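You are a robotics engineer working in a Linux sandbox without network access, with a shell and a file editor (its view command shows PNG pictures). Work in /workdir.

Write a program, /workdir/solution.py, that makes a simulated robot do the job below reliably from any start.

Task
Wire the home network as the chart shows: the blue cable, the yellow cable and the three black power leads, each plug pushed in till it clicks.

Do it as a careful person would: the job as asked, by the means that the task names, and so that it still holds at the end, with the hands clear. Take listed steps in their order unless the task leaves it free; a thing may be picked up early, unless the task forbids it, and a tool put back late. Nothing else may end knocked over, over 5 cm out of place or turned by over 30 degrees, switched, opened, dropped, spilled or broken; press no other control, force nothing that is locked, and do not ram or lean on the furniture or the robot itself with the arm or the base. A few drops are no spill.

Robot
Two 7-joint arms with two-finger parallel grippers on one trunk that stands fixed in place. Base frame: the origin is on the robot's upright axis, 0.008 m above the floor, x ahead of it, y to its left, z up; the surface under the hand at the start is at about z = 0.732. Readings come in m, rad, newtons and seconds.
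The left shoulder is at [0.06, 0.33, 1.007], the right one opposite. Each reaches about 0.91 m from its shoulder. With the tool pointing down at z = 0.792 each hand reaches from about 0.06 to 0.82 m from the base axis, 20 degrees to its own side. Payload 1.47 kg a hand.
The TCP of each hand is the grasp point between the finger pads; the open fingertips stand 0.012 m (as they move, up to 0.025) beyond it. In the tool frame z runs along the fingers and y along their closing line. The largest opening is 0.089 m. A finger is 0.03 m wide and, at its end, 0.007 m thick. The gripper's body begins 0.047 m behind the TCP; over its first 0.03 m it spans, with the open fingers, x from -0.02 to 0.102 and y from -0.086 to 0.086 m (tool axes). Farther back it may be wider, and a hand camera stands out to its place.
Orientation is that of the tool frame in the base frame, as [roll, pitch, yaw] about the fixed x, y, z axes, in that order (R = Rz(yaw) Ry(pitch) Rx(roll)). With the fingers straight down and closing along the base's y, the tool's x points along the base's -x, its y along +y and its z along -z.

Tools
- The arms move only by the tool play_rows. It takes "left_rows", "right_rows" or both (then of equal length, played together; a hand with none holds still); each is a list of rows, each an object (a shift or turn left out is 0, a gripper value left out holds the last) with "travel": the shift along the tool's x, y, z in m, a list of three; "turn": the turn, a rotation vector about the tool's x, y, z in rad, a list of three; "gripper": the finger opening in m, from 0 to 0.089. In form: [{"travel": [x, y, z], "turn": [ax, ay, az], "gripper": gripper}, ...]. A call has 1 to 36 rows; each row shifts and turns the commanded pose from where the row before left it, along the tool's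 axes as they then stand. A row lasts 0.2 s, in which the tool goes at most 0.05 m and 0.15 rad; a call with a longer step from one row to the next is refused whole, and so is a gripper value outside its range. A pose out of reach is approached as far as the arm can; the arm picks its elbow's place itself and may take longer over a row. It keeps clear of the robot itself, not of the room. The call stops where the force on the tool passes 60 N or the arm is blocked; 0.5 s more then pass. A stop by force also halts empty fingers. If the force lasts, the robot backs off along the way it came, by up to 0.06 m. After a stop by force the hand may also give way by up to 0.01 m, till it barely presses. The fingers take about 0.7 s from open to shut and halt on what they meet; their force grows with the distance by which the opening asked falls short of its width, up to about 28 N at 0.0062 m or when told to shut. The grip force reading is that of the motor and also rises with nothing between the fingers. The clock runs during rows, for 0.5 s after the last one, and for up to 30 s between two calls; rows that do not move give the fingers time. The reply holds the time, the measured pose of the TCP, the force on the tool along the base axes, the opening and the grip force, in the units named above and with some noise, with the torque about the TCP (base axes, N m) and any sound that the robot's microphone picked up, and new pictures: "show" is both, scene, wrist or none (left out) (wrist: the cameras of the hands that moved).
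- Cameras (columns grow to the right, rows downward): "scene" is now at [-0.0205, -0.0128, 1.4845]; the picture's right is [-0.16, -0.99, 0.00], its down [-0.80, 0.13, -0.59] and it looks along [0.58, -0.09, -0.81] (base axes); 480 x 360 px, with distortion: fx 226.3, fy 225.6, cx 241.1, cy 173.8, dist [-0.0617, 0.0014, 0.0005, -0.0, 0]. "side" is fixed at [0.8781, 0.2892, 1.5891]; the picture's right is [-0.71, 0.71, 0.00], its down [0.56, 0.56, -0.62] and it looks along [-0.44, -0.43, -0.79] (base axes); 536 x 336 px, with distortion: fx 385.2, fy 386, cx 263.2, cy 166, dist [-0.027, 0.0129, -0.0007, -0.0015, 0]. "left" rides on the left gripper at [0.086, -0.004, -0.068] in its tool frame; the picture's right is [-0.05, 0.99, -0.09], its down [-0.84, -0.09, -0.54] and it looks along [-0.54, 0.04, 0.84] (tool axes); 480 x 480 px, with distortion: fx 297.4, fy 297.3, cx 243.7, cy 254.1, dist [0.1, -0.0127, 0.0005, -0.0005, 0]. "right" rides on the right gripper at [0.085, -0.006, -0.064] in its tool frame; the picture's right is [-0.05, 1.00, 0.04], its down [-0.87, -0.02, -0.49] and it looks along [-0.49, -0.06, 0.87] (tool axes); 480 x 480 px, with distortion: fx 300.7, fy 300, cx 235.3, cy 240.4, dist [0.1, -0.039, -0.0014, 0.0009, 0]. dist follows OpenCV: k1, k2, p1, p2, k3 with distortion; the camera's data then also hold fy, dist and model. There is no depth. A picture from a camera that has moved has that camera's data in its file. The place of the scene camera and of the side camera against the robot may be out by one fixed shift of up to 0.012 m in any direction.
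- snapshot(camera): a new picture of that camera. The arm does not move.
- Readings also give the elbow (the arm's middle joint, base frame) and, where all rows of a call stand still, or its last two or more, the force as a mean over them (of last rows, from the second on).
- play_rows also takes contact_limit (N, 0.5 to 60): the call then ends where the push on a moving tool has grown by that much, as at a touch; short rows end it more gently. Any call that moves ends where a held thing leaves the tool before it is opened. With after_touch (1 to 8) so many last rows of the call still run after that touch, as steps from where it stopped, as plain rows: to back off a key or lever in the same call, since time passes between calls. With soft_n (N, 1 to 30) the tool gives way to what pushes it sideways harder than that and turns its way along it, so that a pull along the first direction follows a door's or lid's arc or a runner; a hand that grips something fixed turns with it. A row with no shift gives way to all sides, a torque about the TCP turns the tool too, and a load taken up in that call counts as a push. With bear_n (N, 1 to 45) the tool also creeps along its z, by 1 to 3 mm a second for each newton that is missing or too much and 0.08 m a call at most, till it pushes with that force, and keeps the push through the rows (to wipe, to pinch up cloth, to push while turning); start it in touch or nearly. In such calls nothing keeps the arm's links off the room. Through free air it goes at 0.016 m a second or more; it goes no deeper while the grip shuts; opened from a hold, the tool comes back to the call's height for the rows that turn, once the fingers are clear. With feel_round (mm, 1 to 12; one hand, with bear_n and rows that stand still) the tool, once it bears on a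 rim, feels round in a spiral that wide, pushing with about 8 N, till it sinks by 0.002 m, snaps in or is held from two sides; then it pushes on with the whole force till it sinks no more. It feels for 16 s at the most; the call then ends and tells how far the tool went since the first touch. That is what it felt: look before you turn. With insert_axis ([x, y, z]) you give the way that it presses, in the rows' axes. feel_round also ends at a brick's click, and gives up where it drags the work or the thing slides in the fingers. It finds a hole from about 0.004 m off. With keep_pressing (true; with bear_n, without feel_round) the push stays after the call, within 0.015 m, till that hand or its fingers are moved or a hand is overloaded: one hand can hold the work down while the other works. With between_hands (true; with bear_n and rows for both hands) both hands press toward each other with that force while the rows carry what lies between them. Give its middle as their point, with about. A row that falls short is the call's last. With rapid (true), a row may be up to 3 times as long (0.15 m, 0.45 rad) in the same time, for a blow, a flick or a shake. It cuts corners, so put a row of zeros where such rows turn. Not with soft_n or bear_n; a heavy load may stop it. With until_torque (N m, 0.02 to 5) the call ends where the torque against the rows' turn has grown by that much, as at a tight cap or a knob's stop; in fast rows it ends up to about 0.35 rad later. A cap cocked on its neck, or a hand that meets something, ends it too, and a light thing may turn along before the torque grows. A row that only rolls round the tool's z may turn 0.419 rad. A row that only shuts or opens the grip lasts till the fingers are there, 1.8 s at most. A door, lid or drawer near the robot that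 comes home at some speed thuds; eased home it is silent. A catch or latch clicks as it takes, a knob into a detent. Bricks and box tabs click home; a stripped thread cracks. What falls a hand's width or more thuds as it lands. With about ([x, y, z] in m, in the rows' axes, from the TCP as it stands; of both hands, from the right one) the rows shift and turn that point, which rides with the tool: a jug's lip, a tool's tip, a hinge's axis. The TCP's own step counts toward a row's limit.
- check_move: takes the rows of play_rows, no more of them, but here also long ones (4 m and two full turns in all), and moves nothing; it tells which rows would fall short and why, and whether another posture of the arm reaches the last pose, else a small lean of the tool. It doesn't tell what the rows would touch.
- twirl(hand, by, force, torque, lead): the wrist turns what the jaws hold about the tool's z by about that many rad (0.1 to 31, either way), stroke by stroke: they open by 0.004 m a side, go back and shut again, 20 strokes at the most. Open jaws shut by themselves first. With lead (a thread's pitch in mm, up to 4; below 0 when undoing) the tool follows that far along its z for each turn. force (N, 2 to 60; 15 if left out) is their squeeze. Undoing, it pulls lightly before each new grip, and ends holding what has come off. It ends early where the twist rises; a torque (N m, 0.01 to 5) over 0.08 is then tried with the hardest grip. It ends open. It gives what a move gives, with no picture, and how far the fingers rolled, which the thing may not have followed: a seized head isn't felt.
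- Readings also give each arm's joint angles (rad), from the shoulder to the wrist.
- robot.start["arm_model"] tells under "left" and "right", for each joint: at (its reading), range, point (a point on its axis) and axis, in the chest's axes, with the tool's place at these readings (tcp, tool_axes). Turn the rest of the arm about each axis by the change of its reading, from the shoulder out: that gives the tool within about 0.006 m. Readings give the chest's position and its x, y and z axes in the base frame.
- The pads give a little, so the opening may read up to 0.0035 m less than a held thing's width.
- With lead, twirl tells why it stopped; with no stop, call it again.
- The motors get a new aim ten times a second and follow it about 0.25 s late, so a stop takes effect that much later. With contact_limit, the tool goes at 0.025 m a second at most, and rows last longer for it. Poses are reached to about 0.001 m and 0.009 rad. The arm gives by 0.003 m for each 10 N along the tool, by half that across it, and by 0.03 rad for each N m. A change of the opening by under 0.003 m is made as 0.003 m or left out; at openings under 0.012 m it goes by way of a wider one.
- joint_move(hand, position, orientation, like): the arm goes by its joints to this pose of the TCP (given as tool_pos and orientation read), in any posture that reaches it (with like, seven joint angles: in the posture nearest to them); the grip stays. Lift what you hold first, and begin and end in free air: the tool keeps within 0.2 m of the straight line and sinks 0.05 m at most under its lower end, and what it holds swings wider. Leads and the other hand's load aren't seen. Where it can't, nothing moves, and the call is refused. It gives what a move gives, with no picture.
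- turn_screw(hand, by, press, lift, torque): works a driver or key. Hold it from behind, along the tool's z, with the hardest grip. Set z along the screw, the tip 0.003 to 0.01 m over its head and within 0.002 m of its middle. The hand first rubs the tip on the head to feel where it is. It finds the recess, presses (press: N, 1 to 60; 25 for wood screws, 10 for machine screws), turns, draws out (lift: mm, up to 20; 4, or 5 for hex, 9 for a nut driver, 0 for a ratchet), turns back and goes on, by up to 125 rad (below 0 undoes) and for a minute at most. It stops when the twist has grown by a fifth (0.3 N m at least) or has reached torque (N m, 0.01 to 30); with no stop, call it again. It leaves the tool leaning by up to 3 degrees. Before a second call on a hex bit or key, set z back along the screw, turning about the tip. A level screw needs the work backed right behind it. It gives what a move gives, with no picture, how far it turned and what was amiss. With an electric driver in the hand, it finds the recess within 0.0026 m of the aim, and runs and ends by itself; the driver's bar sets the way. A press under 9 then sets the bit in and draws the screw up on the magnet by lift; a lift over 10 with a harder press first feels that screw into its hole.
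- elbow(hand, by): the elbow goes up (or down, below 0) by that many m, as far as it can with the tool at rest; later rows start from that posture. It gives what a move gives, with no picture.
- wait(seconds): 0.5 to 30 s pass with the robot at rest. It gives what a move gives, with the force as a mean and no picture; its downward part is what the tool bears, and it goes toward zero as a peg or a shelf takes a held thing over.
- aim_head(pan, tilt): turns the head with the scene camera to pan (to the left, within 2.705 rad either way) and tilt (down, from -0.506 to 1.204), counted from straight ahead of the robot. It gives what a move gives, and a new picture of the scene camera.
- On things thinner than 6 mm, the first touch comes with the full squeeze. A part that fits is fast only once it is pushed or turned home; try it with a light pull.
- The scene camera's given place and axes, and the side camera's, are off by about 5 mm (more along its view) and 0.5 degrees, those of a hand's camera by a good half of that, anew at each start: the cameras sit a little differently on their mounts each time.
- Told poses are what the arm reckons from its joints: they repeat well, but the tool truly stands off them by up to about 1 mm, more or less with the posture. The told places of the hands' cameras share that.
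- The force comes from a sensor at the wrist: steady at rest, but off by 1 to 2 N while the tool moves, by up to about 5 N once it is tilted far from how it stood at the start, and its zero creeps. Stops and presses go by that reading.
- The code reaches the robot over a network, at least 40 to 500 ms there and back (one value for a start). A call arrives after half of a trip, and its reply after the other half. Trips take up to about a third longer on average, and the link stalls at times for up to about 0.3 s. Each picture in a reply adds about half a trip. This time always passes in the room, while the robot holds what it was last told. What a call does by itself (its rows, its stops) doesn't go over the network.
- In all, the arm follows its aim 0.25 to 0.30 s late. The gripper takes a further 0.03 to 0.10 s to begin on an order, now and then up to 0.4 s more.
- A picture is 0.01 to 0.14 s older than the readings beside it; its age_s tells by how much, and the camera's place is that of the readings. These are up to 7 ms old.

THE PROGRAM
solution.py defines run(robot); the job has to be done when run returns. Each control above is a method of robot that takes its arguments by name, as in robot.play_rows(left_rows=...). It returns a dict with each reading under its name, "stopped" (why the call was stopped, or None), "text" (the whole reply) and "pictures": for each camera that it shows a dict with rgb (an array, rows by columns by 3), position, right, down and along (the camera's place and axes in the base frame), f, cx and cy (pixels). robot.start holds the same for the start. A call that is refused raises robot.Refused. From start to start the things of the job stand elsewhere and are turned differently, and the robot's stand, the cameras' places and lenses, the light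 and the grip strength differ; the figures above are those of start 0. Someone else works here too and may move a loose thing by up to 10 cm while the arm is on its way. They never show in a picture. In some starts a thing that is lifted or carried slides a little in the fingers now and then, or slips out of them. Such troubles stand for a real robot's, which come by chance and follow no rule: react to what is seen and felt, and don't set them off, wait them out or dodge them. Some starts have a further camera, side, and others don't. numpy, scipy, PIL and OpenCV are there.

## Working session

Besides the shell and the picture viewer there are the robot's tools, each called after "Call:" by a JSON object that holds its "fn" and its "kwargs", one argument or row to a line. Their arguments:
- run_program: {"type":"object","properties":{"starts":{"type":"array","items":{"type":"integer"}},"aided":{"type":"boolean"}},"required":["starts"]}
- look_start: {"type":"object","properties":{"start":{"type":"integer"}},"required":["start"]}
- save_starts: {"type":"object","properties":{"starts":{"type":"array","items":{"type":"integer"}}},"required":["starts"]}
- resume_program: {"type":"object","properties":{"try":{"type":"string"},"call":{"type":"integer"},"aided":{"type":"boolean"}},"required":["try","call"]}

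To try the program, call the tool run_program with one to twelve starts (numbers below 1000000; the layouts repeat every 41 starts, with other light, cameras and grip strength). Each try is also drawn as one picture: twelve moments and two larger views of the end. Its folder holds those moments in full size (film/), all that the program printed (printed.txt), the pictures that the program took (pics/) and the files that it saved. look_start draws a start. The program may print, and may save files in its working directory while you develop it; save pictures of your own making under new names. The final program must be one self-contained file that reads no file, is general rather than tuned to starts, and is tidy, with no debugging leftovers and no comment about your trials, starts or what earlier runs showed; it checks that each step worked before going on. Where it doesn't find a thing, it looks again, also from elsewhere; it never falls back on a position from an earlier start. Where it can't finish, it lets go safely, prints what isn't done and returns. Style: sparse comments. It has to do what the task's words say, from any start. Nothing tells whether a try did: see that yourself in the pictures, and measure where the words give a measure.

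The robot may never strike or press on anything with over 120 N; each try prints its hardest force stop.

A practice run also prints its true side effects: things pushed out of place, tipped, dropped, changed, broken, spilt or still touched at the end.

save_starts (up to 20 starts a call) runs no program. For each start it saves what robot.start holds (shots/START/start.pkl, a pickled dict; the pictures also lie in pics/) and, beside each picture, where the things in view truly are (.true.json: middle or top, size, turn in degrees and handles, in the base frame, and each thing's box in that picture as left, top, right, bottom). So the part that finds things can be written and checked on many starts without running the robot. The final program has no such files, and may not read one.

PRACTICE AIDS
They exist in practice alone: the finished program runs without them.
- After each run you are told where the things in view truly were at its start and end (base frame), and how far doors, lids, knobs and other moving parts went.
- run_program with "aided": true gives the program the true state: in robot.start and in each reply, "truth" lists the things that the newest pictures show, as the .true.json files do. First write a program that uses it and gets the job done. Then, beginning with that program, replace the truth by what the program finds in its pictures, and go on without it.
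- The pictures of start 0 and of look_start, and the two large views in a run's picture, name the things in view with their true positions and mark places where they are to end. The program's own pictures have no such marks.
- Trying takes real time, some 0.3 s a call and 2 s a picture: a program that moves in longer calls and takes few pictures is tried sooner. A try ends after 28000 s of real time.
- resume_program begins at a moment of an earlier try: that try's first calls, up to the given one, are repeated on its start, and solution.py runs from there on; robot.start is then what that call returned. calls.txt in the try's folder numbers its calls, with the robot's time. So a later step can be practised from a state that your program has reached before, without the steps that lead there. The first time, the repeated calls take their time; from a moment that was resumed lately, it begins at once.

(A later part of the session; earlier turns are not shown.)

```bash
cd /workdir; sed -n 1,520p solution.py
```

```text
"""Wires the home network as its chart shows."""
import itertools
from contextlib import suppress
from dataclasses import dataclass

import cv2
import numpy as np
from scipy import ndimage
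from scipy.optimize import least_squares, linear_sum_assignment
from scipy.spatial.transform import Rotation

HANDS = ('left', 'right')
SIDE = {'left': 1, 'right': -1}
OTHER = {'left': 'right', 'right': 'left'}
UP = np.array([0.0, 0.0, 1.0])
FINGERS_DOWN = np.diag([-1.0, 1.0, -1.0])
OPEN = 0.089


class Stuck(Exception):
    """The job can't go on."""


# ---------------------------------------------------------------- geometry

def unit(v):
    return v / (np.linalg.norm(v, axis=-1, keepdims=True) + 1e-12)


def wrap(a):
    return (a + np.pi) % (2 * np.pi) - np.pi


def heading(yaw):
    return np.stack([np.cos(yaw), np.sin(yaw), np.zeros_like(yaw)], -1)


def tool_axes(yaw, tilt=0.0, lean=0.0):
    """Fingers down, pointing by tilt toward the heading yaw and by lean to its left; the camera is behind them."""
    return Rotation.from_euler('ZXY', np.stack(np.broadcast_arrays(yaw, lean, -tilt), -1)).as_matrix() @ FINGERS_DOWN


def stance(point, yaw, tilt=0.0, lean=0.0, of=(0, 0, 0)):
    """The hand's x, y, z, yaw, tilt, lean that put the tool frame's point `of` at `point`."""
    place = point - (tool_axes(yaw, tilt, lean) @ np.array(of, float)[..., None])[..., 0]
    return np.stack(np.broadcast_arrays(*place.T, yaw, tilt, lean), -1)


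def tool_pose(reading, hand):
    return (np.array(reading[hand + '_tool_pos'], float),
            Rotation.from_euler('xyz', reading[hand + '_orientation']).as_matrix())


def tip_reach(opening):
    return np.interp(opening, [0, 0.015, 0.026, 0.045, 0.07, OPEN], [0.0243, 0.0248, 0.0245, 0.0233, 0.0185, 0.012])


def span(reach, step):
    n = int(round(reach / step))
    return np.arange(-n, n + 1) * step


def lattice(*axes):
    return np.stack(np.meshgrid(*axes, indexing='ij'), -1).reshape(-1, len(axes))


def climb(score, start, steps, rounds):
    """Maximises score, which rates many parameter rows at once, on ever finer grids."""
    best, steps = np.array(start, float), np.array(steps, float)
    moves = lattice(*[[0, -1, 1] if s else [0] for s in steps])
    value = -np.inf
    for _ in range(rounds):
        for _ in range(6):
            values = score(best + moves * steps)
            k = int(values.argmax())
            best, value = best + moves[k] * steps, float(values[k])
            if k == 0:
                break
        steps = steps / 2
    return best, value


def placed(points, poses):
    """Points under poses given as rows of x, y, z, yaw."""
    c, s = np.cos(poses[:, 3:4]), np.sin(poses[:, 3:4])
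    x, y, z = np.moveaxis(points, -1, 0)
    return np.stack([poses[:, :1] + c * x - s * y, poses[:, 1:2] + s * x + c * y, poses[:, 2:3] + z], -1)


def count_near(places, points, reach):
    return sum(np.linalg.norm(points - place, axis=-1) < reach for place in places)


def disc(radius):
    r = span(np.floor(radius), 1)
    return (np.hypot(r[:, None], r[None]) <= radius).astype(np.uint8)


def blur(image, sigma):
    return cv2.GaussianBlur(image, (0, 0), sigma)


# ---------------------------------------------------------------- cameras

def read_pixels(image, uv, outside=0.0):
    uv = np.asarray(uv, np.float32)
    flat = uv.reshape(-1, 2)
    rows = np.pad(flat, ((0, -len(flat) % 1024), (0, 0))).reshape(-1, 1024, 2)
    got = cv2.remap(image, rows, None, cv2.INTER_LINEAR, borderValue=(outside,) * 4)
    return got.reshape((-1,) + image.shape[2:])[:len(flat)].reshape(uv.shape[:-1] + image.shape[2:])


class View:
    """A hand camera's picture. shift corrects the camera's told place, in tool axes; cast, its colours."""

    def __init__(self, reading, hand, shift=(0, 0, 0), cast=1.0):
        picture = reading['pictures'][hand]
        self.hand = hand
        self.tcp, self.tool = tool_pose(reading, hand)
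        self.opening = reading[hand + '_grip_width']
        self.rgb = (np.asarray(picture['rgb']) / cast).astype(np.float32)
        self.grey = self.rgb.mean(2)
        self.eye = np.array(picture['position'], float) + self.tool @ np.array(shift, float)
        u, _, vt = np.linalg.svd(np.array([picture[k] for k in ('right', 'down', 'along')], float))
        self.axes = u @ vt
        self.focal = picture['f'], picture.get('fy', picture['f'])
        self.centre = picture['cx'], picture['cy']
        self.dist = [float(k) for k in picture.get('dist', np.zeros(5))]
        self.clear = self._beside_fingers()

    def pixel(self, points):
        c = (np.asarray(points) - self.eye) @ self.axes.T
        depth = np.maximum(c[..., 2], 0.002)
        x, y = c[..., 0] / depth, c[..., 1] / depth
        shrink = np.minimum(1, 1.6 / np.maximum(np.hypot(x, y), 1e-6))
        x, y = x * shrink, y * shrink
        r = x * x + y * y
        k1, k2, p1, p2, k3 = self.dist
        gain = 1 + r * (k1 + r * (k2 + r * k3))
        u = (x * gain + 2 * p1 * x * y + p2 * (r + 2 * x * x)) / shrink
        v = (y * gain + 2 * p2 * x * y + p1 * (r + 2 * y * y)) / shrink
        return np.stack([self.focal[0] * u + self.centre[0], self.focal[1] * v + self.centre[1]], -1)

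    def _beside_fingers(self):
        mask = np.ones(self.grey.shape, np.uint8)
        y, z = self.opening / 2, tip_reach(self.opening)
        for side in (1, -1):
            for box in (([-0.0175, 0.0175], [y - 0.001, y + 0.010], [z - 0.04, z + 0.001]),
                        ([-0.0185, 0.0185], [y + 0.001, y + 0.017], [z - 0.04, z - 0.011]),
                        ([-0.02, 0.02], [y - 0.004, y + 0.03], [z - 0.055, z - 0.036]),
                        ([-0.02, 0.02], [0.0, 0.09], [z - 0.085, z - 0.055])):
                corners = np.clip(self.pixel((lattice(*box) * [1, side, 1]) @ self.tool.T + self.tcp), -2e4, 2e4)
                cv2.fillConvexPoly(mask, cv2.convexHull(corners.astype(np.int32)), 0)
        return mask.astype(bool)

    def masked(self, image):
        clear = self.clear if image.ndim == 2 else self.clear[..., None]
        return np.where(clear, image, np.nan).astype(np.float32)

    def brightness(self, sigma):
        return self.masked(np.log(blur(self.grey, sigma) + 12))

    def at(self, image, points):
        return read_pixels(image, self.pixel(points), np.nan)


def finger_edges(opening):
    """Points on the fingers' outline in the tool frame, with the outline's tangents and outward directions."""
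    y, z = opening / 2, tip_reach(opening)
    edges = (((-0.0152, y, z - 0.02), (-0.0152, y, z - 0.005), (-1, 0, 0), 10),
             ((-0.011, y, z - 0.0005), (0.011, y, z - 0.0005), (0, 0, 1), 14),
             ((0.015, y + 0.003, z - 0.0011), (0.015, y + 0.006, z - 0.0011), (0, 0, 1), 5),
             ((0.015, y + 0.0071, z - 0.015), (0.015, y + 0.0071, z - 0.003), (0, 1, 0), 12))
    rows = [np.array([p, np.subtract(b, a), out]) * [1, side, 1]
            for side in (1, -1) for a, b, out, n in edges for p in np.linspace(a, b, n)]
    return np.moveaxis(np.array(rows), 1, 0)


def colour_cast(view):
    """The camera's gain for each colour, going by the open fingers' grey pads, which the table lights warmly."""
    pads = lattice(span(0.01, 0.002), [-OPEN / 2, OPEN / 2], np.arange(-0.02, 0.008, 0.002)) @ view.tool.T + view.tcp
    colour = (np.nanmedian(view.at(blur(view.rgb, 1.5), pads), 0) + 0.5) / [1.03, 1, 0.94]
    return colour / colour.mean()


def camera_shift(view):
    """How far the camera truly sits from its told place, going by the open fingers; and the fit's quality."""
    points, tangent, outward = finger_edges(view.opening) @ view.tool.T
    points = points + view.tcp
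    uv = view.pixel(points)
    normal = unit((view.pixel(points + 0.01 * tangent) - uv)[:, ::-1] * [1, -1])
    normal *= np.sign(((view.pixel(points + 1e-4 * outward) - uv) * normal).sum(1))[:, None]
    light = np.log(blur(view.grey, 1) + 10)
    shifts = lattice(span(0.009, 0.00075), span(0.009, 0.00075), span(0.018, 0.0015)) @ view.axes
    uv = view.pixel(points - shifts[:, None])
    contrast = np.clip(read_pixels(light, uv + 2 * normal) - read_pixels(light, uv - 2 * normal), -0.5, 0.5)
    shift = shifts[contrast.mean(1).argmax()]
    across, soft = span(4, 0.25), blur(view.grey, 0.7)
    for _ in range(2):
        uv = view.pixel(points - shift)
        profile = read_pixels(soft, uv[:, None] + across[:, None] * normal[:, None])
        slope = np.maximum(np.gradient(profile, axis=1), 0) ** 3
        found = uv + ((slope * across).sum(1) / (slope.sum(1) + 1e-9))[:, None] * normal
        weight = np.clip((profile[:, -1] - profile[:, 0]) / 30, 0, 1)
        fit = least_squares(lambda mm: ((view.pixel(points - mm / 1000) - found) * normal).sum(1) * weight,
                            shift * 1000, loss='cauchy', f_scale=0.4)
        shift = fit.x / 1000
    return shift, float(np.mean((np.abs(fit.fun) < 0.8) & (weight > 0.4)))


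# ---------------------------------------------------------------- the row of devices

# Row frame: origin at the first socket, x into the devices, y to the left, z up.
SOCKET_Y = -0.001 * np.array([0, 60, 154, 197.8, 241.5, 287.2, 383, 430.8, 478.6, 574.5, 620.1, 660, 700])
SOCKET_ROUND = np.array([1, 0, 0, 0, 0, 1, 1, 1, 1, 1, 0, 0, 0], bool)
SOCKET_DEVICE = np.array([0, 0, 1, 1, 1, 1, 2, 2, 2, 3, 3, 3, 3])
DEVICE_Y = -0.001 * np.array([[-30, 98], [127, 316], [356, 506], [552, 723]])
SOCKET_HEIGHT = 0.0445
DEVICE_TOP = 0.026


def body_pairs():
    """Pairs of points of which the first looks brighter: the white devices against their surroundings."""
    tv, modem, battery, router = DEVICE_Y
    pairs = []
    for white, other in ((modem, tv), (router, battery)):
        for y, far in zip(np.linspace(white[0] - 0.015, white[1] + 0.015, 5),
                          np.linspace(other[0] - 0.015, other[1] + 0.015, 5)):
            pairs += [((0, y, 0.012), (-0.002, y, -0.03)), ((0, y, 0.005), (0, far, 0.005)),
                      ((0.03, y, DEVICE_TOP), (0.03, far, DEVICE_TOP))]
        for y, out in ((white[0], 1), (white[1], -1)):
            pairs += [((x, y - out * 0.012, z), (x, y + out * 0.035, z)) for x, z in ((0, 0), (0.03, DEVICE_TOP))]
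    pairs += [((-0.03, y, -SOCKET_HEIGHT), (-0.002, y, -0.03)) for y in np.linspace(0.02, -0.71, 14)]
    return np.array(pairs)


def socket_pairs(index, margin):
    """Pairs of points across the rim of a socket's dark hole."""
    if SOCKET_ROUND[index]:
        out = heading(np.arange(12) * np.pi / 6)[:, :2]
        rim = 0.0033 * out
    else:
        out = np.repeat([[1, 0], [-1, 0], [0, 1], [0, -1]], 3, 0)
        rim = (out + out[:, ::-1] * np.tile([-0.6, 0, 0.6], 4)[:, None]) * [0.0066, 0.0049]
    pairs = np.stack([rim + margin * out, rim - margin * out], 1) + [SOCKET_Y[index], 0]
    return np.pad(pairs, ((0, 0), (0, 0), (1, 0)))


def contrast(views, images, pairs, poses, cap):
    """For each pose and pair: the capped contrast summed over the views, and how many views show it."""
    points = placed(pairs.reshape(-1, 3), poses)
    total, count = 0, 0
    for view, image in zip(views, images):
        values = view.at(image, points)
        step = np.clip(values[:, 0::2] - values[:, 1::2], -cap, cap) / cap
        total, count = total + np.nan_to_num(step), count + np.isfinite(step)
    return total, count


def pair_score(views, sigma, pairs, cap):
    images = [v.brightness(sigma) for v in views]

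    def score(poses):
        total, count = contrast(views, images, pairs, poses, cap)
        return (total / np.maximum(count, 1)).mean(1)
    return score


def find_row(views):
    """The row's pose (x, y, z, yaw) from distant views, and how well its sockets match."""
    bodies = pair_score(views, 3.0, body_pairs(), 0.6)
    poses = lattice(np.arange(0.42, 0.9, 0.012), span(0.32, 0.02), [0.785], span(0.42, 0.03))
    poses[:, :3] -= heading(poses[:, 3] + np.pi / 2) * SOCKET_Y[-1] / 2
    values = np.concatenate([bodies(part) for part in np.array_split(poses, 16)])
    holes = pair_score(views, 0.8, np.concatenate([socket_pairs(i, 0.0025) for i in range(len(SOCKET_Y))]), 0.5)

    def both(p):
        return holes(p) + 0.5 * bodies(p)
    found = []
    for k in np.argsort(-values)[:3]:
        rough, _ = climb(bodies, poses[k], [0.006, 0.01, 0, 0.015], 2)
        near = lattice(span(0.018, 0.003), span(0.024, 0.004), span(0.008, 0.008), span(0.03, 0.01))
        near[:, 0] += near[:, 3] * SOCKET_Y[-1] / 2 - near[:, 2]
        near = rough + near
        for j in np.argsort(-both(near))[:4]:
            found.append(climb(both, near[j], [0.002, 0.002, 0.002, 0.005], 3))
    pose = max(found, key=lambda f: f[1])[0]
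    return pose, float(holes(pose[None])[0])


def find_sockets(views, row, device):
    """The places of one device's sockets from close views, and how well each matches."""
    members = np.flatnonzero(SOCKET_DEVICE == device)
    middle = np.array([0, SOCKET_Y[members].mean(), 0])
    whole = pair_score(views, 1.5, np.concatenate([socket_pairs(i, 0.002) for i in members]) - middle, 0.5)
    near = np.r_[placed(middle, row[None])[0, 0], row[3]] + lattice(
        span(0.028, 0.002), span(0.026, 0.002), span(0.016, 0.002), span(0.03, 0.03))
    values = np.concatenate([whole(part) for part in np.array_split(near, 8)])
    pose, _ = climb(whole, near[values.argmax()], [0.001, 0.001, 0.001, 0.015], 2)
    places, matches = [], []
    for i in members:
        own = np.array([0, SOCKET_Y[i], 0])
        guess = np.r_[placed(own - middle, pose[None])[0, 0], pose[3]]
        guess, match = climb(pair_score(views, 1.0, socket_pairs(i, 0.0015) - own, 0.4), guess, [0.001] * 3 + [0], 1)
        guess, _ = climb(pair_score(views, 1.0, socket_pairs(i, 0.0007) - own, 1.5), guess, [0.0006] * 3 + [0], 4)
        places.append(guess[:3])
        matches.append(match)
    return np.array(places), np.array(matches)


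# ---------------------------------------------------------------- the chart

def chart_sheet(view, row):
    """The chart's ink, per colour channel, as seen square on at about a millimetre a pixel."""
    soft = blur(view.rgb, 0.6)
    ink = 1 - soft / (cv2.morphologyEx(blur(view.rgb, 1.2), cv2.MORPH_CLOSE, disc(8)) + 1)
    ink *= view.clear[..., None]
    middle = placed(np.array([0.23, SOCKET_Y[-1] / 2, 0.09]), row[None])[0, 0]
    down, along = np.meshgrid(span(0.14, 0.001), span(0.37, 0.001), indexing='ij')

    def sheet(image, yaw, lean):
        upward = UP * np.cos(lean) + heading(yaw) * np.sin(lean)
        points = middle + along[..., None] * heading(yaw - np.pi / 2) - down[..., None] * upward
        return np.nan_to_num(view.at(image, points))

    strokes = np.clip(ink.max(2) - 0.2, 0, None)

    def straightness(poses):
        return np.array([sum((np.diff(flat.sum(k)) ** 2).sum() for k in (0, 1))
                         for flat in (sheet(strokes, *pose) for pose in poses)])
    poses = lattice(row[3] + span(0.24, 0.08), 0.3 + span(0.1, 0.1))
    return sheet(ink, *climb(straightness, poses[straightness(poses).argmax()], [0.04, 0.05], 3)[0])


def read_chart(view, row):
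    """The chart's connections as (colour, socket, socket), or None if it isn't legible."""
    sheet = chart_sheet(view, row)
    ink, count = sheet.max(2), len(SOCKET_Y)
    solid = blur(cv2.erode(ink, np.ones((5, 5), np.uint8)), 1.0)
    peaks = solid * (solid == ndimage.maximum_filter1d(solid, 17, axis=1))
    top = int(np.sort(peaks, axis=1)[:, -count].argmax())
    squares = np.sort(np.argsort(peaks[top])[-count:])
    if peaks[top, squares].min() < 0.25:
        return None
    ends = {}
    for socket, x in enumerate(squares):
        leg = ink[top:, max(x - 3, 0):x + 4].max(1) > 0.3
        length = int(np.r_[ndimage.maximum_filter1d(leg, 17), False].argmin()) - 8
        if length > 15:
            ends[socket] = top + length - 2
    links = []
    for a, b in itertools.combinations(ends, 2):
        if abs(ends[a] - ends[b]) <= 5:
            y = (ends[a] + ends[b]) // 2
            bar = sheet[y - 3:y + 4, squares[a]:squares[b]].max(0)
            red, _, blue = np.median(bar, 0)
            colour = 'yellow' if blue > red + 0.22 else 'blue' if red > blue + 0.22 else 'black'
            links.append((np.mean(bar.max(1) > 0.3), colour, a, b))
    wiring = []
    for drawn, colour, a, b in sorted(links, reverse=True):
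        if drawn > 0.7 and a in ends and b in ends and SOCKET_ROUND[a] == SOCKET_ROUND[b] == (colour == 'black'):
            wiring.append((colour, a, b))
            del ends[a], ends[b]
    return wiring if sorted(w[0] for w in wiring) == ['black'] * 3 + ['blue', 'yellow'] else None


# ---------------------------------------------------------------- the table and the cables

MIDDLE, LEFT_EDGE, FRONT_EDGE = 0.32, -0.11, 0.313      # in table coordinates
# Where plugs are sought: the least match, the region with its height, and whether they may stand on end there.
SEARCHES = ((0.2, (-0.13, 0.86, 0.004, 0.34, 0.007), False),    # on the table
            (0.55, (-0.13, 0.86, 0.01, 0.32, 0.018), False),    # on cords
            (0.6, (-0.13, 0.86, 0.04, 0.32, 0.03), False),      # in the air
            (0.62, (-0.13, 0.86, -0.08, 0.01, 0.078), False),   # on the devices
            (0.55, (0.84, 1.1, -0.05, 0.34, 0.007), False),     # on the next table
            (0.28, (-0.09, 0.76, 0.012, 0.29, 0.015), True))    # propped up by their cords


@dataclass(frozen=True)
class Kind:
    half: tuple     # half the length, width and height of a plug's body
    nose: float     # length of its metal end
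    relief: float   # radius of its strain relief
    cord: float     # radius of the cord
    length: float   # from plug to plug when taut


KINDS = {'black': Kind((0.014, 0.006, 0.006), 0.009, 0.0033, 0.00175, 0.563),
         'yellow': Kind((0.0145, 0.0075, 0.0065), 0.012, 0.004, 0.0025, 0.444),
         'blue': Kind((0.0145, 0.0075, 0.0065), 0.012, 0.004, 0.0025, 0.604)}


@dataclass(eq=False)
class Plug:
    colour: str
    pose: np.ndarray = None     # middle of the body, then yaw, pitch and roll
    match: float = 0.0          # 0 while it isn't seen
    trusted: np.ndarray = None  # its pose when it was last held or seen well
    end: str = None             # which end of its cable it was at first
    home: float = None          # where along the row it was first seen
    socket: int = None
    seated: bool = False
    tries: int = 0              # to plug it in
    shifts: int = 0             # tries to get it out of the way
    rolls: int = 0              # quarter turns about its axis that it needs, either way
    caught: bool = False        # its cord hooks another on the way to the socket

    @property
    def kind(self):
        return KINDS[self.colour]

    @property
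    def place(self):
        return self.pose[:3]

    @property
    def axis(self):
        return plug_axes(self.pose)[:, 0]

    @property
    def steep(self):
        return abs(self.pose[4]) > 0.4

    @property
    def tip(self):
        return self.place + self.axis * (self.kind.half[0] + self.kind.nose)


def plug_axes(poses):
    return Rotation.from_euler('ZYX', poses[..., 3:] * [1, -1, 1]).as_matrix()


class Bench:
    """Table coordinates: along the row from its first socket, out from the devices' faces, up from the table."""

    def __init__(self, row, table):
        self.row, self.yaw, self.table = row, row[3], table
        self.origin = np.r_[row[:2], table]
        self.along, self.out = heading(self.yaw - np.pi / 2), -heading(self.yaw)
        self.axes = np.array([self.along, self.out, UP])

    def point(self, along, out, up):
        return np.stack(np.broadcast_arrays(along, out, up), -1) @ self.axes + self.origin

    def grid(self, first, last, near, far, up):
        return self.point(np.arange(first, last, 0.002), np.arange(near, far, 0.002)[:, None], up)

    def coordinates(self, points):
        return np.moveaxis((points - self.origin) @ self.axes.T, -1, 0)

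    def margin(self, points):
        """How far points are inside the table's free edges."""
        along, out, _ = self.coordinates(points)
        return np.minimum(along - LEFT_EDGE, FRONT_EDGE - out)


def ramp(value, low, high):
    return np.clip((value - low) / (high - low), 0, 1)


def paint(view, bench):
    """Gives the view a map, from 0 to 1, for each cable colour and one for anything that isn't bare table."""
    red, green, blue = np.moveaxis(blur(view.rgb, 0.8) + 3, 2, 0)
    pale, warm = 2 * blue / (red + green), (red - blue) / (red + blue + 6)
    top = bench.point(*lattice(np.arange(-0.08, 0.78, 0.01), np.arange(0.02, 0.29, 0.01), [0]).T)
    usual = view.at(view.masked(np.dstack([pale, warm, red])), top)
    usual = usual[np.isfinite(usual[:, 0])]
    usual_pale, usual_warm, usual_red = np.median(usual, 0) if len(usual) else (0.75, 0.15, 140)
    width = int(np.clip(0.016 * view.focal[0] / (view.eye[2] - bench.table), 8, 60))
    ground = cv2.medianBlur(np.minimum(red, 255).astype(np.uint8), 9)[1::3, 1::3]
    ground = cv2.resize(cv2.morphologyEx(ground, cv2.MORPH_CLOSE, disc(0.65 * width)), red.shape[::-1])
    ground = np.minimum(blur(ground.astype(np.float32), width / 4), 1.2 * usual_red)
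    tint = cv2.medianBlur((128 + 127 * warm).astype(np.uint8), 4 * width + 1) / 127 - 128 / 127
    grey = ramp(tint - warm, 0, 0.1)
    maps = {'yellow': ramp(pale / usual_pale, 0.9, 0.45), 'blue': ramp(warm, -0.06, -0.28)}
    maps['black'] = (ramp(red / ground - 0.2 * grey, 0.54, 0.28) * ramp(warm, -0.22, -0.1)
                     * ramp(warm, usual_warm + 0.17, usual_warm + 0.03))
    for colour, other in itertools.permutations(('yellow', 'blue')):    # a cord lying on a plug doesn't cut it in two
        on_top = cv2.dilate(np.maximum(maps[other], maps['black']), disc(0.1 * width + 1))
        whole = cv2.morphologyEx(maps[colour], cv2.MORPH_CLOSE, disc(0.35 * width))
        maps[colour] = np.maximum(maps[colour], np.minimum(on_top, whole))
    maps['any'] = np.max([*maps.values(), ramp(red / ground, 0.6, 0.4), ramp(grey, 0.6, 1)], 0)
    view.maps = {name: view.masked(image) for name, image in maps.items()}
    return view


def seen(views, name, points):
    return np.array([view.at(view.maps[name], points) for view in views])


def known_mean(values, axis=0):
    return np.nansum(values, axis) / np.maximum(np.isfinite(values).sum(axis), 1)


def occupied(views, points):
    """Low where at least one view sees the bare table through the point."""
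    return np.nan_to_num(np.fmin.reduce(seen(views, 'any', points), 0), nan=0.5)


def outline_match(views, colour, poses, margin):
    """How well the outlines of a plug's body at these poses fit the views, up to about 1."""
    half, rounding = np.array(KINDS[colour].half), 0.0015
    centre, axes = poses[:, :3], np.moveaxis(plug_axes(poses), 2, 0)
    steps, fills = [], []
    for view in views:
        points, normals = [], []
        for i, stops in enumerate((np.linspace(-0.85, 0.85, 7), (-0.7, -0.55, 0.55, 0.7), (0,))):
            normal = unit(np.cross(axes[i], centre - view.eye))
            rim = rounding * normal + sum(np.sign((normal * axes[j]).sum(1, keepdims=True))
                                          * (half[j] - rounding) * axes[j] for j in range(3) if j != i)
            points += [centre + stop * half[i] * axes[i] + side * rim for stop in stops for side in (1, -1)]
            normals += [normal, -normal] * len(stops)
        points, normals = np.array(points), np.array(normals) * margin
        inside, outside = view.at(view.maps[colour], np.array([points - normals, points + normals]))
        steps.append(inside - outside)
        fills.append(view.at(view.maps[colour], centre + span(0.01, 0.005)[:, None, None] * axes[0]))
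    steps = known_mean(np.array(steps))
    sides, ends = steps[:14].mean(0), steps[14:].mean(0)
    return (sides + ends + 2 * np.minimum(sides, 1.5 * ends)) / 4 * known_mean(np.array(fills)).mean(0)
```

```bash
cd /workdir; sed -n 521,1020p solution.py
```

```text
def tail_match(views, colour, pose):
    """How much the views show a strain relief and a cord behind a body at this pose."""
    kind, (ahead, left, _) = KINDS[colour], plug_axes(pose).T
    rear = pose[:3] - ahead * kind.half[0]
    back, side = lattice(np.arange(0.004, 0.0091, 0.001), span(kind.relief * 0.7, kind.relief * 0.35)).T
    relief = known_mean(seen(views, colour, rear - back[:, None] * ahead + side[:, None] * left)).mean()
    fan = unit(span(0.6, 0.1)[:, None] * left - ahead)
    cord = rear - 0.009 * ahead + fan[:, None] * np.arange(0.003, 0.016, 0.002)[:, None]
    return relief + known_mean(seen(views, colour, cord)).mean(1).max() / 2


def fit_plug(views, colour, place, close, steep=False):
    """The plug that best fits the views near place. Only close views tell its roll, or a slight pitch."""
    def score(margin):
        return lambda p: outline_match(views, colour, p, margin) - 0.05 * np.abs(p[:, 4:]).sum(1)
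    poses = np.r_[place, 0, 0, 0] + lattice(
        span(0.006, 0.003), span(0.006, 0.003), [-0.004, 0, 0.004, 0.008] if close else [0],
        np.arange(0, 12, 1 + steep) * np.pi / 12, [-1.1, -0.6, 0.6, 1.1] if steep else [0], [0])
    ends = poses[:, :3] + np.multiply.outer([[-0.022, -0.019], [0.019, 0.022]], plug_axes(poses)[:, :, 0])
    pose = poses[(score(0.003)(poses) * (0.3 + known_mean(seen(views, colour, ends)).mean(1).max(0))).argmax()]
    pose, match = climb(score(0.002), pose, [0.002, 0.002, 0.002 * close, 0.13, 0.15 * steep, 0], 2)
    if close:
        pose, match = climb(score(0.0015), pose, [0.001, 0.001, 0.002, 0.05, 0.15, 0.25], 1)
        pose, _ = climb(score(0.0007), pose, [0.0005, 0.0005, 0.001, 0.025, 0.06, 0.12], 3)
    turned = np.r_[pose[:3], wrap(pose[3] + np.pi), -pose[4:]]
    tails = [tail_match(views, colour, p) for p in (pose, turned)]
    beyond = placed(lattice(np.arange(0.03, 0.05, 0.003), span(0.004, 0.002), [0]), np.array([pose, turned]))
    stripe = known_mean(seen(views, colour, beyond)).mean(1).max()
    match *= (0.6 + 0.4 * ramp(max(tails), 0.4, 1.0)) * (1 - 0.6 * ramp(stripe, 0.75, 0.9) * (match < 0.5))
    return Plug(colour, (pose, turned)[int(np.argmax(tails))], match - 0.22 * steep)


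def find_plugs(views, colour, grid, close=False, steep=False):
    """Plugs of a colour, the best first, near the points of a level grid 0.002 m fine."""
    shown, plugs = known_mean(seen(views, colour, grid)).astype(np.float32), []
    while len(plugs) < 40:
        blobs = blur(shown, 1.8)
        if blobs.max() < 0.5:
            break
        place = grid.reshape(-1, 3)[blobs.argmax()]
        showing = [view for view in views if np.isfinite(view.at(view.maps[colour], place))] or views
        fits = [fit_plug(showing, colour, place, close)]
        if steep and fits[0].match < 0.6:
            fits.append(fit_plug(showing, colour, place, close, steep))
        plugs.append(max(fits, key=lambda one: one.match))
        level = plug_axes(plugs[-1].pose * [1, 1, 1, 1, 0, 0])
        ahead, aside, _ = np.moveaxis(np.abs((grid - plugs[-1].place) @ level), 2, 0)
        shown[(ahead < 0.018) & (aside < 0.007) | (np.linalg.norm(grid - place, axis=2) < 0.003)] = 0
    return distinct(plugs)


def distinct(plugs):
    plugs = sorted((p for p in plugs if p.match > 0.2), key=lambda p: -p.match)
    return [p for i, p in enumerate(plugs)
            if all(np.linalg.norm((p.place - q.place)[:2]) > 0.0105 * (1 + (p.steep or q.steep)) for q in plugs[:i])]


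def settle(views, bench, plug):
    """Refits a plug that lies about flat on the table as lying exactly so."""
    rest, pitch = bench.table + plug.kind.half[2], abs(plug.pose[4])
    if plug.place[2] - rest + 0.008 * pitch < 0.002:
        plug.pose, _ = climb(lambda poses: outline_match(views, plug.colour, poses, 0.0008),
                             np.r_[plug.pose[:2], rest, plug.pose[3], 0, 0], [0.0006, 0.0006, 0, 0.02, 0, 0], 3)
    else:
        plug.pose[2] = max(plug.pose[2], rest + 0.01 * pitch)


def in_socket(views, bench, colour, mouth):
    """How clearly a plug stands out of the socket, up to 1."""
    near = sorted(views, key=lambda view: np.linalg.norm(view.eye - mouth))[:4]
    body = mouth + np.arange(0.016, 0.033, 0.002)[:, None] * bench.out
    left, middle, right = known_mean(seen(near, colour, body + span(0.016, 0.016)[:, None, None] * bench.along)).mean(1)
    return middle - min(left, right)


def follow(plugs, found, bench, within=1.0):
    """Gives each known plug the pose of the found one that most likely is it. Returns pairs that may be mixed up."""
    def doubt(plug, other):
        if plug.pose is None:
            return 0.36 + 0.3 * ramp(SIDE[plug.end] * (bench.coordinates(other.place)[0] - MIDDLE), -0.05, 0.1)
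        distance = np.linalg.norm(plug.place - other.place)
        change = distance + 0.02 * abs(wrap(plug.pose[3] - other.pose[3]))
        return 0.12 + 0.06 * np.log1p(change / 0.003) + (distance > within)
    costs = np.array([[doubt(plug, other) - other.match for other in found] + [0] * len(plugs) for plug in plugs])
    chosen = linear_sum_assignment(costs)[1]
    for plug, j in zip(plugs, chosen):
        plug.pose, plug.match = (found[j].pose, found[j].match) if j < len(found) else (plug.pose, 0.0)
    own = costs[:, chosen]
    return [(plugs[i], plugs[j]) for i, j in itertools.combinations(range(len(plugs)), 2)
            if plugs[i].end == plugs[j].end and own[i, j] + own[j, i] - own[i, i] - own[j, j] < 0.06]


class Leads:
    """What is known of which plugs share a cord: the orders of the right ends that may match the left ends."""

    def __init__(self, plugs):
        self.left, right = ([plug for plug in plugs if plug.end == end] for end in HANDS)
        self.orders = [order for order in itertools.permutations(right)
                       if all(a.colour == b.colour for a, b in zip(self.left, order))]

    def pairs(self):
        return list(zip(self.left, self.orders[0]))

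    def partners(self, plug):
        pairs = [pair for order in self.orders for pair in zip(self.left, order) if plug in pair]
        return list(dict.fromkeys(right if left is plug else left for left, right in pairs))

    def mix(self, a, b):
        for order in list(self.orders):
            i, j = map((self.left if a.end == 'left' else order).index, (a, b))
            swapped = tuple(order[{i: j, j: i}.get(k, k)] for k in range(len(order)))
            if swapped not in self.orders:
                self.orders.append(swapped)

    def keep(self, possible):
        """Keeps the orders whose pairs are all possible. If there is none, loose plugs must have been mixed up."""
        for _ in range(3):
            kept = [order for order in self.orders if all(map(possible, self.left, order))]
            if kept:
                self.orders = kept
                return
            for a, b in itertools.combinations(self.left + list(self.orders[0]), 2):
                if (a.colour, a.end) == (b.colour, b.end) and not a.seated and not b.seated:
                    self.mix(a, b)

    def check_lengths(self):
        self.keep(lambda a, b: min(a.match, b.match) < 0.5 or np.linalg.norm(a.place - b.place) < a.kind.length + 0.012)

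    def join(self, plug, other):
        self.keep(lambda *pair: (plug in pair) == (other in pair))


def trace_cord(views, bench, plug, length):
    """Points along a plug's cord, as rows of x, y, z and the cord's heading."""
    point, yaw = plug.place - plug.axis * (plug.kind.half[0] + 0.009), plug.pose[3] + np.pi
    turns, steps, path, gap = span(0.77, 0.07), np.arange(0.004, 0.021, 0.002), [], 0
    while len(path) * 0.008 < length and gap < 4:
        point[2] = max(bench.table + plug.kind.cord, point[2] - 0.001)
        probes = point + heading(yaw + turns)[:, None] * steps[:, None]
        shown = np.average(known_mean(seen(views, plug.colour, probes)), 1, 0.028 - steps)
        best = (shown - 0.3 * turns ** 2).argmax()
        gap = gap + 1 if shown[best] < 0.25 else 0
        yaw += turns[best]
        point = point + 0.008 * heading(yaw)
        path.append(np.r_[point, yaw])
    return np.array(path[:len(path) - gap]).reshape(-1, 4)


def fit_cord(views, bench, colour, spot, swing=0.3):
    """The piece of cord near a spot (x, y, z, heading), which may hang above the table; and its match."""
    side, up, turn = lattice(span(0.007, 0.0005), np.arange(0.002, 0.025, 0.002), span(swing, 0.1)).T
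    poses = np.c_[spot[:2] + side[:, None] * heading(spot[3] + np.pi / 2)[:2], bench.table + up, spot[3] + turn]
    shown = known_mean(seen(views, colour, placed(lattice(span(0.014, 0.002), span(0.001, 0.001), [0]), poses))).mean(1)
    best = (shown - 15 * np.abs(side) - 3 * up).argmax()
    return poses[best], shown[best]


# ---------------------------------------------------------------- arms

TIP = np.array([0, 0, 0.0246])
EASY_POSTURE = np.array([-1.0, 0.45, 1.2, 2.0, -0.3, 1.3, -2.5])
REACH = 0.628                           # from the shoulder to the wrist
ELBOW_OUT, ELBOW_UP = 0.68, 0.35        # outward from its highest place


class Arms:
    """Moves the hands through stances and keeps the latest readings."""

    def __init__(self, robot):
        self.robot = robot
        self.reading, self.sounds = {}, ''
        self.now = {hand: np.zeros(6) for hand in HANDS}
        self.take(robot.start)
        self.shoulder = {hand: np.add(robot.start['chest position'], robot.start['arm_model'][hand]['point'][0])
                         for hand in HANDS}
        self.shift, self.cast, self.eye, self.fits = {}, {}, {}, {hand: [] for hand in HANDS}
        for hand in HANDS:
            self.calibrate(hand)

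    def take(self, reply):
        self.reading = {**{k: v for k, v in self.reading.items() if k.startswith(('left_', 'right_'))}, **reply}
        self.sounds += str(reply.get('heard') or '')
        for hand in HANDS:
            self.locate(hand, self.now[hand][3])

    def locate(self, hand, near_yaw):
        point, axes = tool_pose(self.reading, hand)
        yaw, lean, pitch = Rotation.from_matrix(axes @ FINGERS_DOWN).as_euler('ZXY')
        self.now[hand] = np.r_[point, near_yaw + wrap(yaw - near_yaw), -pitch, lean]

    def call(self, name, **arguments):
        self.take(getattr(self.robot, name)(**arguments))

    def opening(self, hand):
        return self.reading[hand + '_grip_width']

    def force(self, hand):
        return np.array(self.reading[hand + '_contact_force'])

    def pictured(self, hand):
        if hand not in (self.reading.get('pictures') or {}):
            self.call('snapshot', camera=hand)
        return self.reading

    def view(self, hand, reading=None):
        return View(reading or self.pictured(hand), hand, self.shift[hand], self.cast[hand])

    def calibrate(self, hand):
        view = View(self.pictured(hand), hand)
        shift, quality = camera_shift(view)
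        self.fits[hand].append((quality, shift @ view.tool, colour_cast(view)))
        qualities, shifts, casts = map(np.array, zip(*self.fits[hand]))
        good = qualities >= max(0.5, qualities.max() - 0.15)
        self.shift[hand] = np.median(shifts[good], 0) if good.any() else np.zeros(3)
        self.cast[hand] = np.median(casts, 0)
        self.eye[hand] = (view.eye - view.tcp) @ view.tool + self.shift[hand]

    def stretch(self, hand, stances):
        """The share of the arm's comfortable reach that stances take."""
        down = tool_axes(*stances[..., 3:].T)[..., 2]
        arm = stances[..., :3] - 0.15 * down - self.shoulder[hand]
        along = (arm * down).sum(-1)
        return np.hypot(along, np.sqrt((arm * arm).sum(-1) - along ** 2) - 0.076) / REACH

    def strain(self, hand, stances, most=0.98):
        """Grows from 0 for stances too far from the shoulder or too near it."""
        stretch = self.stretch(hand, stances)
        return 10 * np.abs(stretch - np.clip(stretch, 0.34, most))

    def in_reach(self, hand, one, least=0.0):
        """The stance, moved toward the shoulder or away from it as far as the arm needs to get there easily."""
        inward, stretch = unit((self.shoulder[hand] - one[:3]) * [1, 1, 0]), self.stretch(hand, one)
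        return moved(one, inward * REACH * (stretch - np.clip(stretch, least, 0.975)))

    def rows(self, hand, way, step, swing=0.125):
        rows, last = [], self.now[hand]
        for goal in way:
            change = goal - last
            count = max(np.linalg.norm(change[:3]) / step, (np.hypot(*change[3:5]) + abs(change[5])) / swing, 1)
            for here in np.linspace(last, goal, int(np.ceil(count)) + 1)[1:]:
                axes = tool_axes(*last[3:])
                rows.append({'travel': ((here - last)[:3] @ axes).tolist(),
                             'turn': Rotation.from_matrix(axes.T @ tool_axes(*here[3:])).as_rotvec().tolist()})
                last = here
        return rows

    def move(self, ways, step=0.045, opening=None, look=False, **options):
        """Plays each hand's way, all at once, and tells whether they got to its end."""
        rows = {hand: self.rows(hand, way, step) for hand, way in ways.items()}
        yaws = {hand: (self.now[hand][3] + way[-1][3]) / 2 for hand, way in ways.items()}
        count = max(map(len, rows.values())) + look
        for hand in rows:
            rows[hand] += [{} for _ in range(count - len(rows[hand]))]
            if opening is not None:
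                rows[hand][0]['gripper'] = opening
        for first in range(0, count, 36):
            show = {'show': 'wrist'} if look and first + 36 >= count else {}
            self.call('play_rows', **{h + '_rows': r[first:first + 36] for h, r in rows.items()}, **show, **options)
            arrived = not self.reading['stopped'] and 'out of reach' not in self.reading['text']
            if not arrived:
                break
        for hand, yaw in yaws.items():
            self.locate(hand, yaw)
        return arrived

    def swing_elbow(self, hand, angle=ELBOW_OUT):
        """Tells whether it was moved. Too far out, it jams near the body; over the top, it winds the arm up."""
        arm = unit(backed(self.now[hand], 0.15)[:3] - self.shoulder[hand])
        top, elbow = unit(UP - arm[2] * arm), self.reading[hand + '_elbow'] - self.shoulder[hand]
        high, out = elbow @ top, elbow @ np.cross(top, arm) * SIDE[hand]
        by = (np.hypot(high, out) * np.cos(angle) - high) * top[2]
        if by > 0.02 or by < -0.02 and out > 0:
            with suppress(self.robot.Refused):
                self.call('elbow', hand=hand, by=float(by))
                return True
        return False

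    def made_room(self, hand, report):
        """Raises the elbow if a report says that the arm would meet the body."""
        return "robot's body" in report['text'] and self.swing_elbow(hand, ELBOW_UP)

    def begin_turn(self, hand, way):
        """Goes halfway through a way's long turn, if it has one, and brings the elbow back. Returns the rest."""
        corners = np.array([self.now[hand], *way])
        turns = np.abs(np.diff(corners[:, 3]))
        leg = turns.argmax()
        if turns[leg] < 1 or not self.move({hand: [*way[:leg], corners[leg:leg + 2].mean(0)]}):
            return way
        self.swing_elbow(hand)
        return way[leg:]

    def reaches(self, hand, way):
        for _ in range(2):
            report = self.robot.check_move(**{hand + '_rows': self.rows(hand, way, 0.15, 0.4)[:36]})
            if not self.made_room(hand, report):
                break
        return 'fall short' not in report['text']

    def guarded(self, hand, way, step, force):
        """Moves one hand till the push on it has grown by the force. Tells whether it got to the way's end."""
        corners = np.array([self.now[hand], *way])
        arrived = self.move({hand: way}, step, contact_limit=force)
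        if arrived or not self.made_room(hand, self.reading):
            return arrived
        away = np.linalg.norm(corners - self.now[hand], axis=1)
        leg = (away[:-1] + away[1:] - np.linalg.norm(np.diff(corners, axis=0), axis=1)).argmin()
        return self.move({hand: way[leg:]}, step, contact_limit=force)

    def grip(self, hand, opening):
        self.call('play_rows', **{hand + '_rows': [{'gripper': opening}]})
        return self.opening(hand)

    def reset(self, hand):
        self.call('joint_move', hand=hand, position=[0.4, SIDE[hand] * 0.3, 1.1], orientation=[np.pi, 0, np.pi],
                  like=EASY_POSTURE.tolist())
        self.locate(hand, 0.0)

    def ease(self, hand):
        """Brings an arm whose joints have wandered back to an easy posture."""
        off = np.abs(self.reading[hand + '_joint angles'] - EASY_POSTURE)
        if (off > [0.75, 0.65, 0.8, 1.0, 0.8, 0.65, 0.45]).any():
            with suppress(self.robot.Refused):
                self.reset(hand)


# ---------------------------------------------------------------- planning

CARRY_HEIGHT = 0.065
TAIL = 0.08         # how far a cord runs on straight behind its plug
PINCH = 0.018       # the opening for taking a cord
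PLAY = 0.011        # how much wider than a plug the fingers open
# Ever harder ways to press a plug home: the force, and the pitches that it is rocked through.
PRESSES = ((9, (0.1, -0.08)), (17,), (22,), (26,),
           (12, (0.2, -0.17, 0.1)), (24,), (31,),
           (19, (0.1, -0.08)), (38,), (45,))


@dataclass
class Grasp:
    stance: np.ndarray
    width: float            # of the plug between the pads
    endwise: bool
    ready: bool             # the plug can go into its socket like this
    clutter: float
    cost: float


@dataclass
class Hold:
    """A plug in a hand: its tip in the tool frame, and the hand's extra yaw, tilt and lean when the plug is level."""
    hand: str
    plug: Plug
    grasp: Grasp
    tip: np.ndarray
    turn: float
    tilt: float
    lean: float
    firm: bool

    def at(self, tip, yaw, pitch=0.0):
        return stance(tip, yaw + self.turn, self.tilt + pitch, self.lean, of=self.tip)


def in_room(points, stances):
    """Tool frame points for each of several stances."""
    return np.einsum('nij,kj->nki', tool_axes(*stances[:, 3:].T), points) + stances[:, None, :3]


def backed(one, by):
    return np.r_[one[:3] - by * tool_axes(*one[3:])[:, 2], one[3:]]


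def moved(one, by):
    return np.r_[one[:3] + by, one[3:]]


def rocking(axes, pitches):
    """Turns that swing a plug through these pitches, then a little in roll and in yaw."""
    return [change / 3 * axis for axis, angles in zip(axes, (pitches, (0.07, -0.06), (0.05, -0.04)))
            for change in np.diff([0, *angles, 0]) for _ in range(3)]


def within_wrist(hand, bench, stances):
    """The same finger positions, with the hand turned half round where the wrist needs that."""
    yaw = wrap(stances[:, 3] - bench.yaw)
    flip = SIDE[hand] * yaw < -0.5
    turned = np.c_[stances[:, :3], bench.yaw + yaw + flip * np.pi * SIDE[hand], stances[:, 4:]]
    turned[flip, 4:] *= -1
    return turned


def hand_outline(opening):
    profile = [(0.015, 0.007, 0), (0.0155, 0.012, 0.016), (0.0175, 0.015, 0.03), (0.018, 0.019, 0.046),
               (0.018, 0.033, 0.061), (0.018, 0.04, 0.072)]
    fingers = [lattice([-x, 0, x], [-opening / 2 - y, opening / 2 + y], [TIP[2] - back]) for x, y, back in profile]
    return np.concatenate(fingers + [lattice([-0.028, 0.028], [-0.065, 0, 0.065], [-0.047]),
                                     lattice([0.065, 0.105], [-0.025, 0.025], [-0.047, -0.09]),
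                                     lattice([-0.07, 0.05], [-0.05, 0.05], [-0.1])])


def clearance(bench, taken, stances, opening, device_top=0.074):
    """How far the hand stays from the devices, the aerials, the chart and the plugs in the taken sockets."""
    along, out, up = bench.coordinates(in_room(hand_outline(opening), stances))
    blocks = [(-0.06, 0.76, 0.002, device_top), (0.53, 0.75, -0.06, 0.2), (0.0, 0.72, -0.115, 0.3)]
    blocks += [(s - 0.008, s + 0.008, 0.042, 0.052) for s in taken]
    gaps = [np.max([first - along, along - last, out - front, up - top], 0) for first, last, front, top in blocks]
    return np.min(gaps, (0, 2))


def clutter(views, stances, opening, plug=None):
    """The share of the fingertips' way down that something other than the plug seems to lie in."""
    across = opening / 2 + np.linspace(-0.003, 0.008, 6)
    points = in_room(lattice(span(0.016, 0.002), np.r_[across, -across], TIP[2] - [0.0005, 0.004, 0.008]), stances)
    blocked = ramp(occupied(views, points), 0.4, 0.75)
    if plug:
        blocked *= np.abs((points - plug.place) @ heading(plug.pose[3] + np.pi / 2)) > plug.kind.half[1]
    return blocked.reshape(len(stances), -1, 3).max(2).mean(1)


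# Each way of taking a plug gives the width held, the stances, which of them leave the plug's end free, and costs.

def by_sides(plug, floor):
    half, axes = np.array(plug.kind.half), plug_axes(np.r_[plug.pose[:5], 0])
    shift, tilt, lean, lift = lattice([-0.007, -0.011, -0.016, -0.02, 0, 0.007, 0.013, 0.019],
                                      [0.12, 0.04, 0.25, 0.4, -0.2, -0.4], span(0.2, 0.1), [0.0015, 0.0055]).T
    tool = tool_axes(plug.pose[3], tilt, lean)
    down = tool_axes(plug.pose[3], 0 * tilt, lean)[:, :, 2]
    tips = plug.place + shift[:, None] * axes[:, 0]
    lowest = tips[:, 2] - 0.0145 * np.abs(tool[:, 2, 0]) - (half[1] + PLAY / 2 + 0.007) * np.abs(tool[:, 2, 1])
    tips = tips + down * np.minimum((lowest - floor - lift) / -down[:, 2], half[2] + 0.002)[:, None]
    side = plug.place + lattice(np.linspace(-1, 1, 15), [0], np.linspace(-0.93, 0.93, 12)) * half @ axes.T
    x, _, z = np.einsum('nki,nij->jnk', side - tips[:, None], tool)
    covered = ((np.abs(x) < 0.015) & (z < -0.0005)).mean(1)
    level = tilt - plug.pose[4]
    ready = (shift < -0.005) & (level > 0) & (level < 0.48) & (np.abs(lean) < 0.15) & (covered > 0.3)
    cost = np.where(covered > 0.14, 0.9 * np.abs(lean) + 0.2 * np.abs(np.abs(tilt) - 0.12) - covered, np.inf)
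    return 2 * half[1], stance(tips, plug.pose[3], tilt, lean, of=TIP), ready, cost


def by_ends(plug, floor):
    """Just above the nose and the strain relief: for a plug beside the plank, or to roll one over."""
    slants = [(0.55, 0)] if plug.rolls else [(0.35, 0.009), (0.32, 0.011), (0.29, 0.013), (0.27, 0.015)]
    tilt, shift = np.repeat(slants, 2, 0).T
    turn = np.resize([1, -1], len(tilt)) * np.copysign(np.pi / 2, plug.rolls)
    pressed_flat = plug.place[2] - plug.steep * plug.kind.half[0] * abs(plug.axis[2])
    middle = np.r_[plug.place[:2], max(pressed_flat, floor + plug.kind.half[2 - plug.rolls % 2])]
    of = TIP + [0, 0, 0.0038 if plug.colour == 'black' else 0.0066] - np.outer(shift, [1, 0, 0])
    cost = np.array([-3, -2.5]) if plug.rolls else 0.2 + 0.03 * np.arange(len(tilt))
    return 2 * plug.kind.half[0], stance(middle, plug.pose[3] + turn, tilt, of=of), np.zeros(len(tilt), bool), cost


def cord_grasps(hand, bench, spots):
    """Stances that pinch a cord on the table at spots given as rows of x, y, z and the cord's heading."""
    return within_wrist(hand, bench, np.c_[spots[:, :2], np.full(len(spots), bench.table + TIP[2]),
                                           spots[:, 3] + np.pi, np.zeros((len(spots), 2))])


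def crowding(views, poses):
    """How much lies where plugs at these poses (x, y, z, yaw) and the fingers round them would be."""
    patch = lattice(span(0.039, 0.003), span(0.03, 0.003), [0])
    weight = np.exp(-(patch[:, 0] / 0.034) ** 4 - (patch[:, 1] / 0.024) ** 4)
    shown = seen(views, 'any', placed(patch, poses))
    return np.where(np.isfinite(shown).any(0), ramp(known_mean(shown), 0.1, 0.6), 0.5) @ weight / weight.sum()


def far_end_cost(bench, plug, other, places):
    """The harm in moving a plug to these places: its cord pulls or shoves the plug at its other end."""
    apart = np.linalg.norm(other.place - places, axis=1)
    taut = apart - plug.kind.length
    if other.seated:
        return 10 * np.maximum(0, taut + 0.06)
    shove = np.maximum(0, np.linalg.norm(other.place - plug.place) - apart)
    shoved = other.place + unit(other.place - places) * shove[:, None]
    return np.maximum(0, taut) + 10 * np.maximum(0, 0.04 - bench.margin(shoved))


def covers(places, far, point):
    """Which of the cords that run from the places toward the far plug pass over the point."""
    way = unit(far - places)
    nearest = places + way * np.clip(((point - places) * way).sum(1, keepdims=True), 0, 0.2)
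    return np.linalg.norm((nearest - point)[:, :2], axis=1) < 0.022


def crosses(plug, other):
    """Whether the cords of two plugs cross close behind them, so that one would carry the other along."""
    apart, turn = other.place - plug.place, np.sin(other.pose[3] - plug.pose[3]) + 1e-9
    return 0 < np.cross(other.axis, apart)[2] / turn < 0.08 and 0 < np.cross(plug.axis, apart)[2] / turn < 0.13


def under_cord(bench, plug, points, margin=0.0):
    """Which points the plug's cord may come to lie on when it is plugged in."""
    socket = -SOCKET_Y[plug.socket]
    first, last = sorted((socket, (socket + bench.coordinates(plug.place)[0]) / 2))
    along, out, _ = bench.coordinates(points)
    return np.max([first - 0.06 - along, along - last - 0.06, out - 0.19], 0) < margin


# ---------------------------------------------------------------- the job
```

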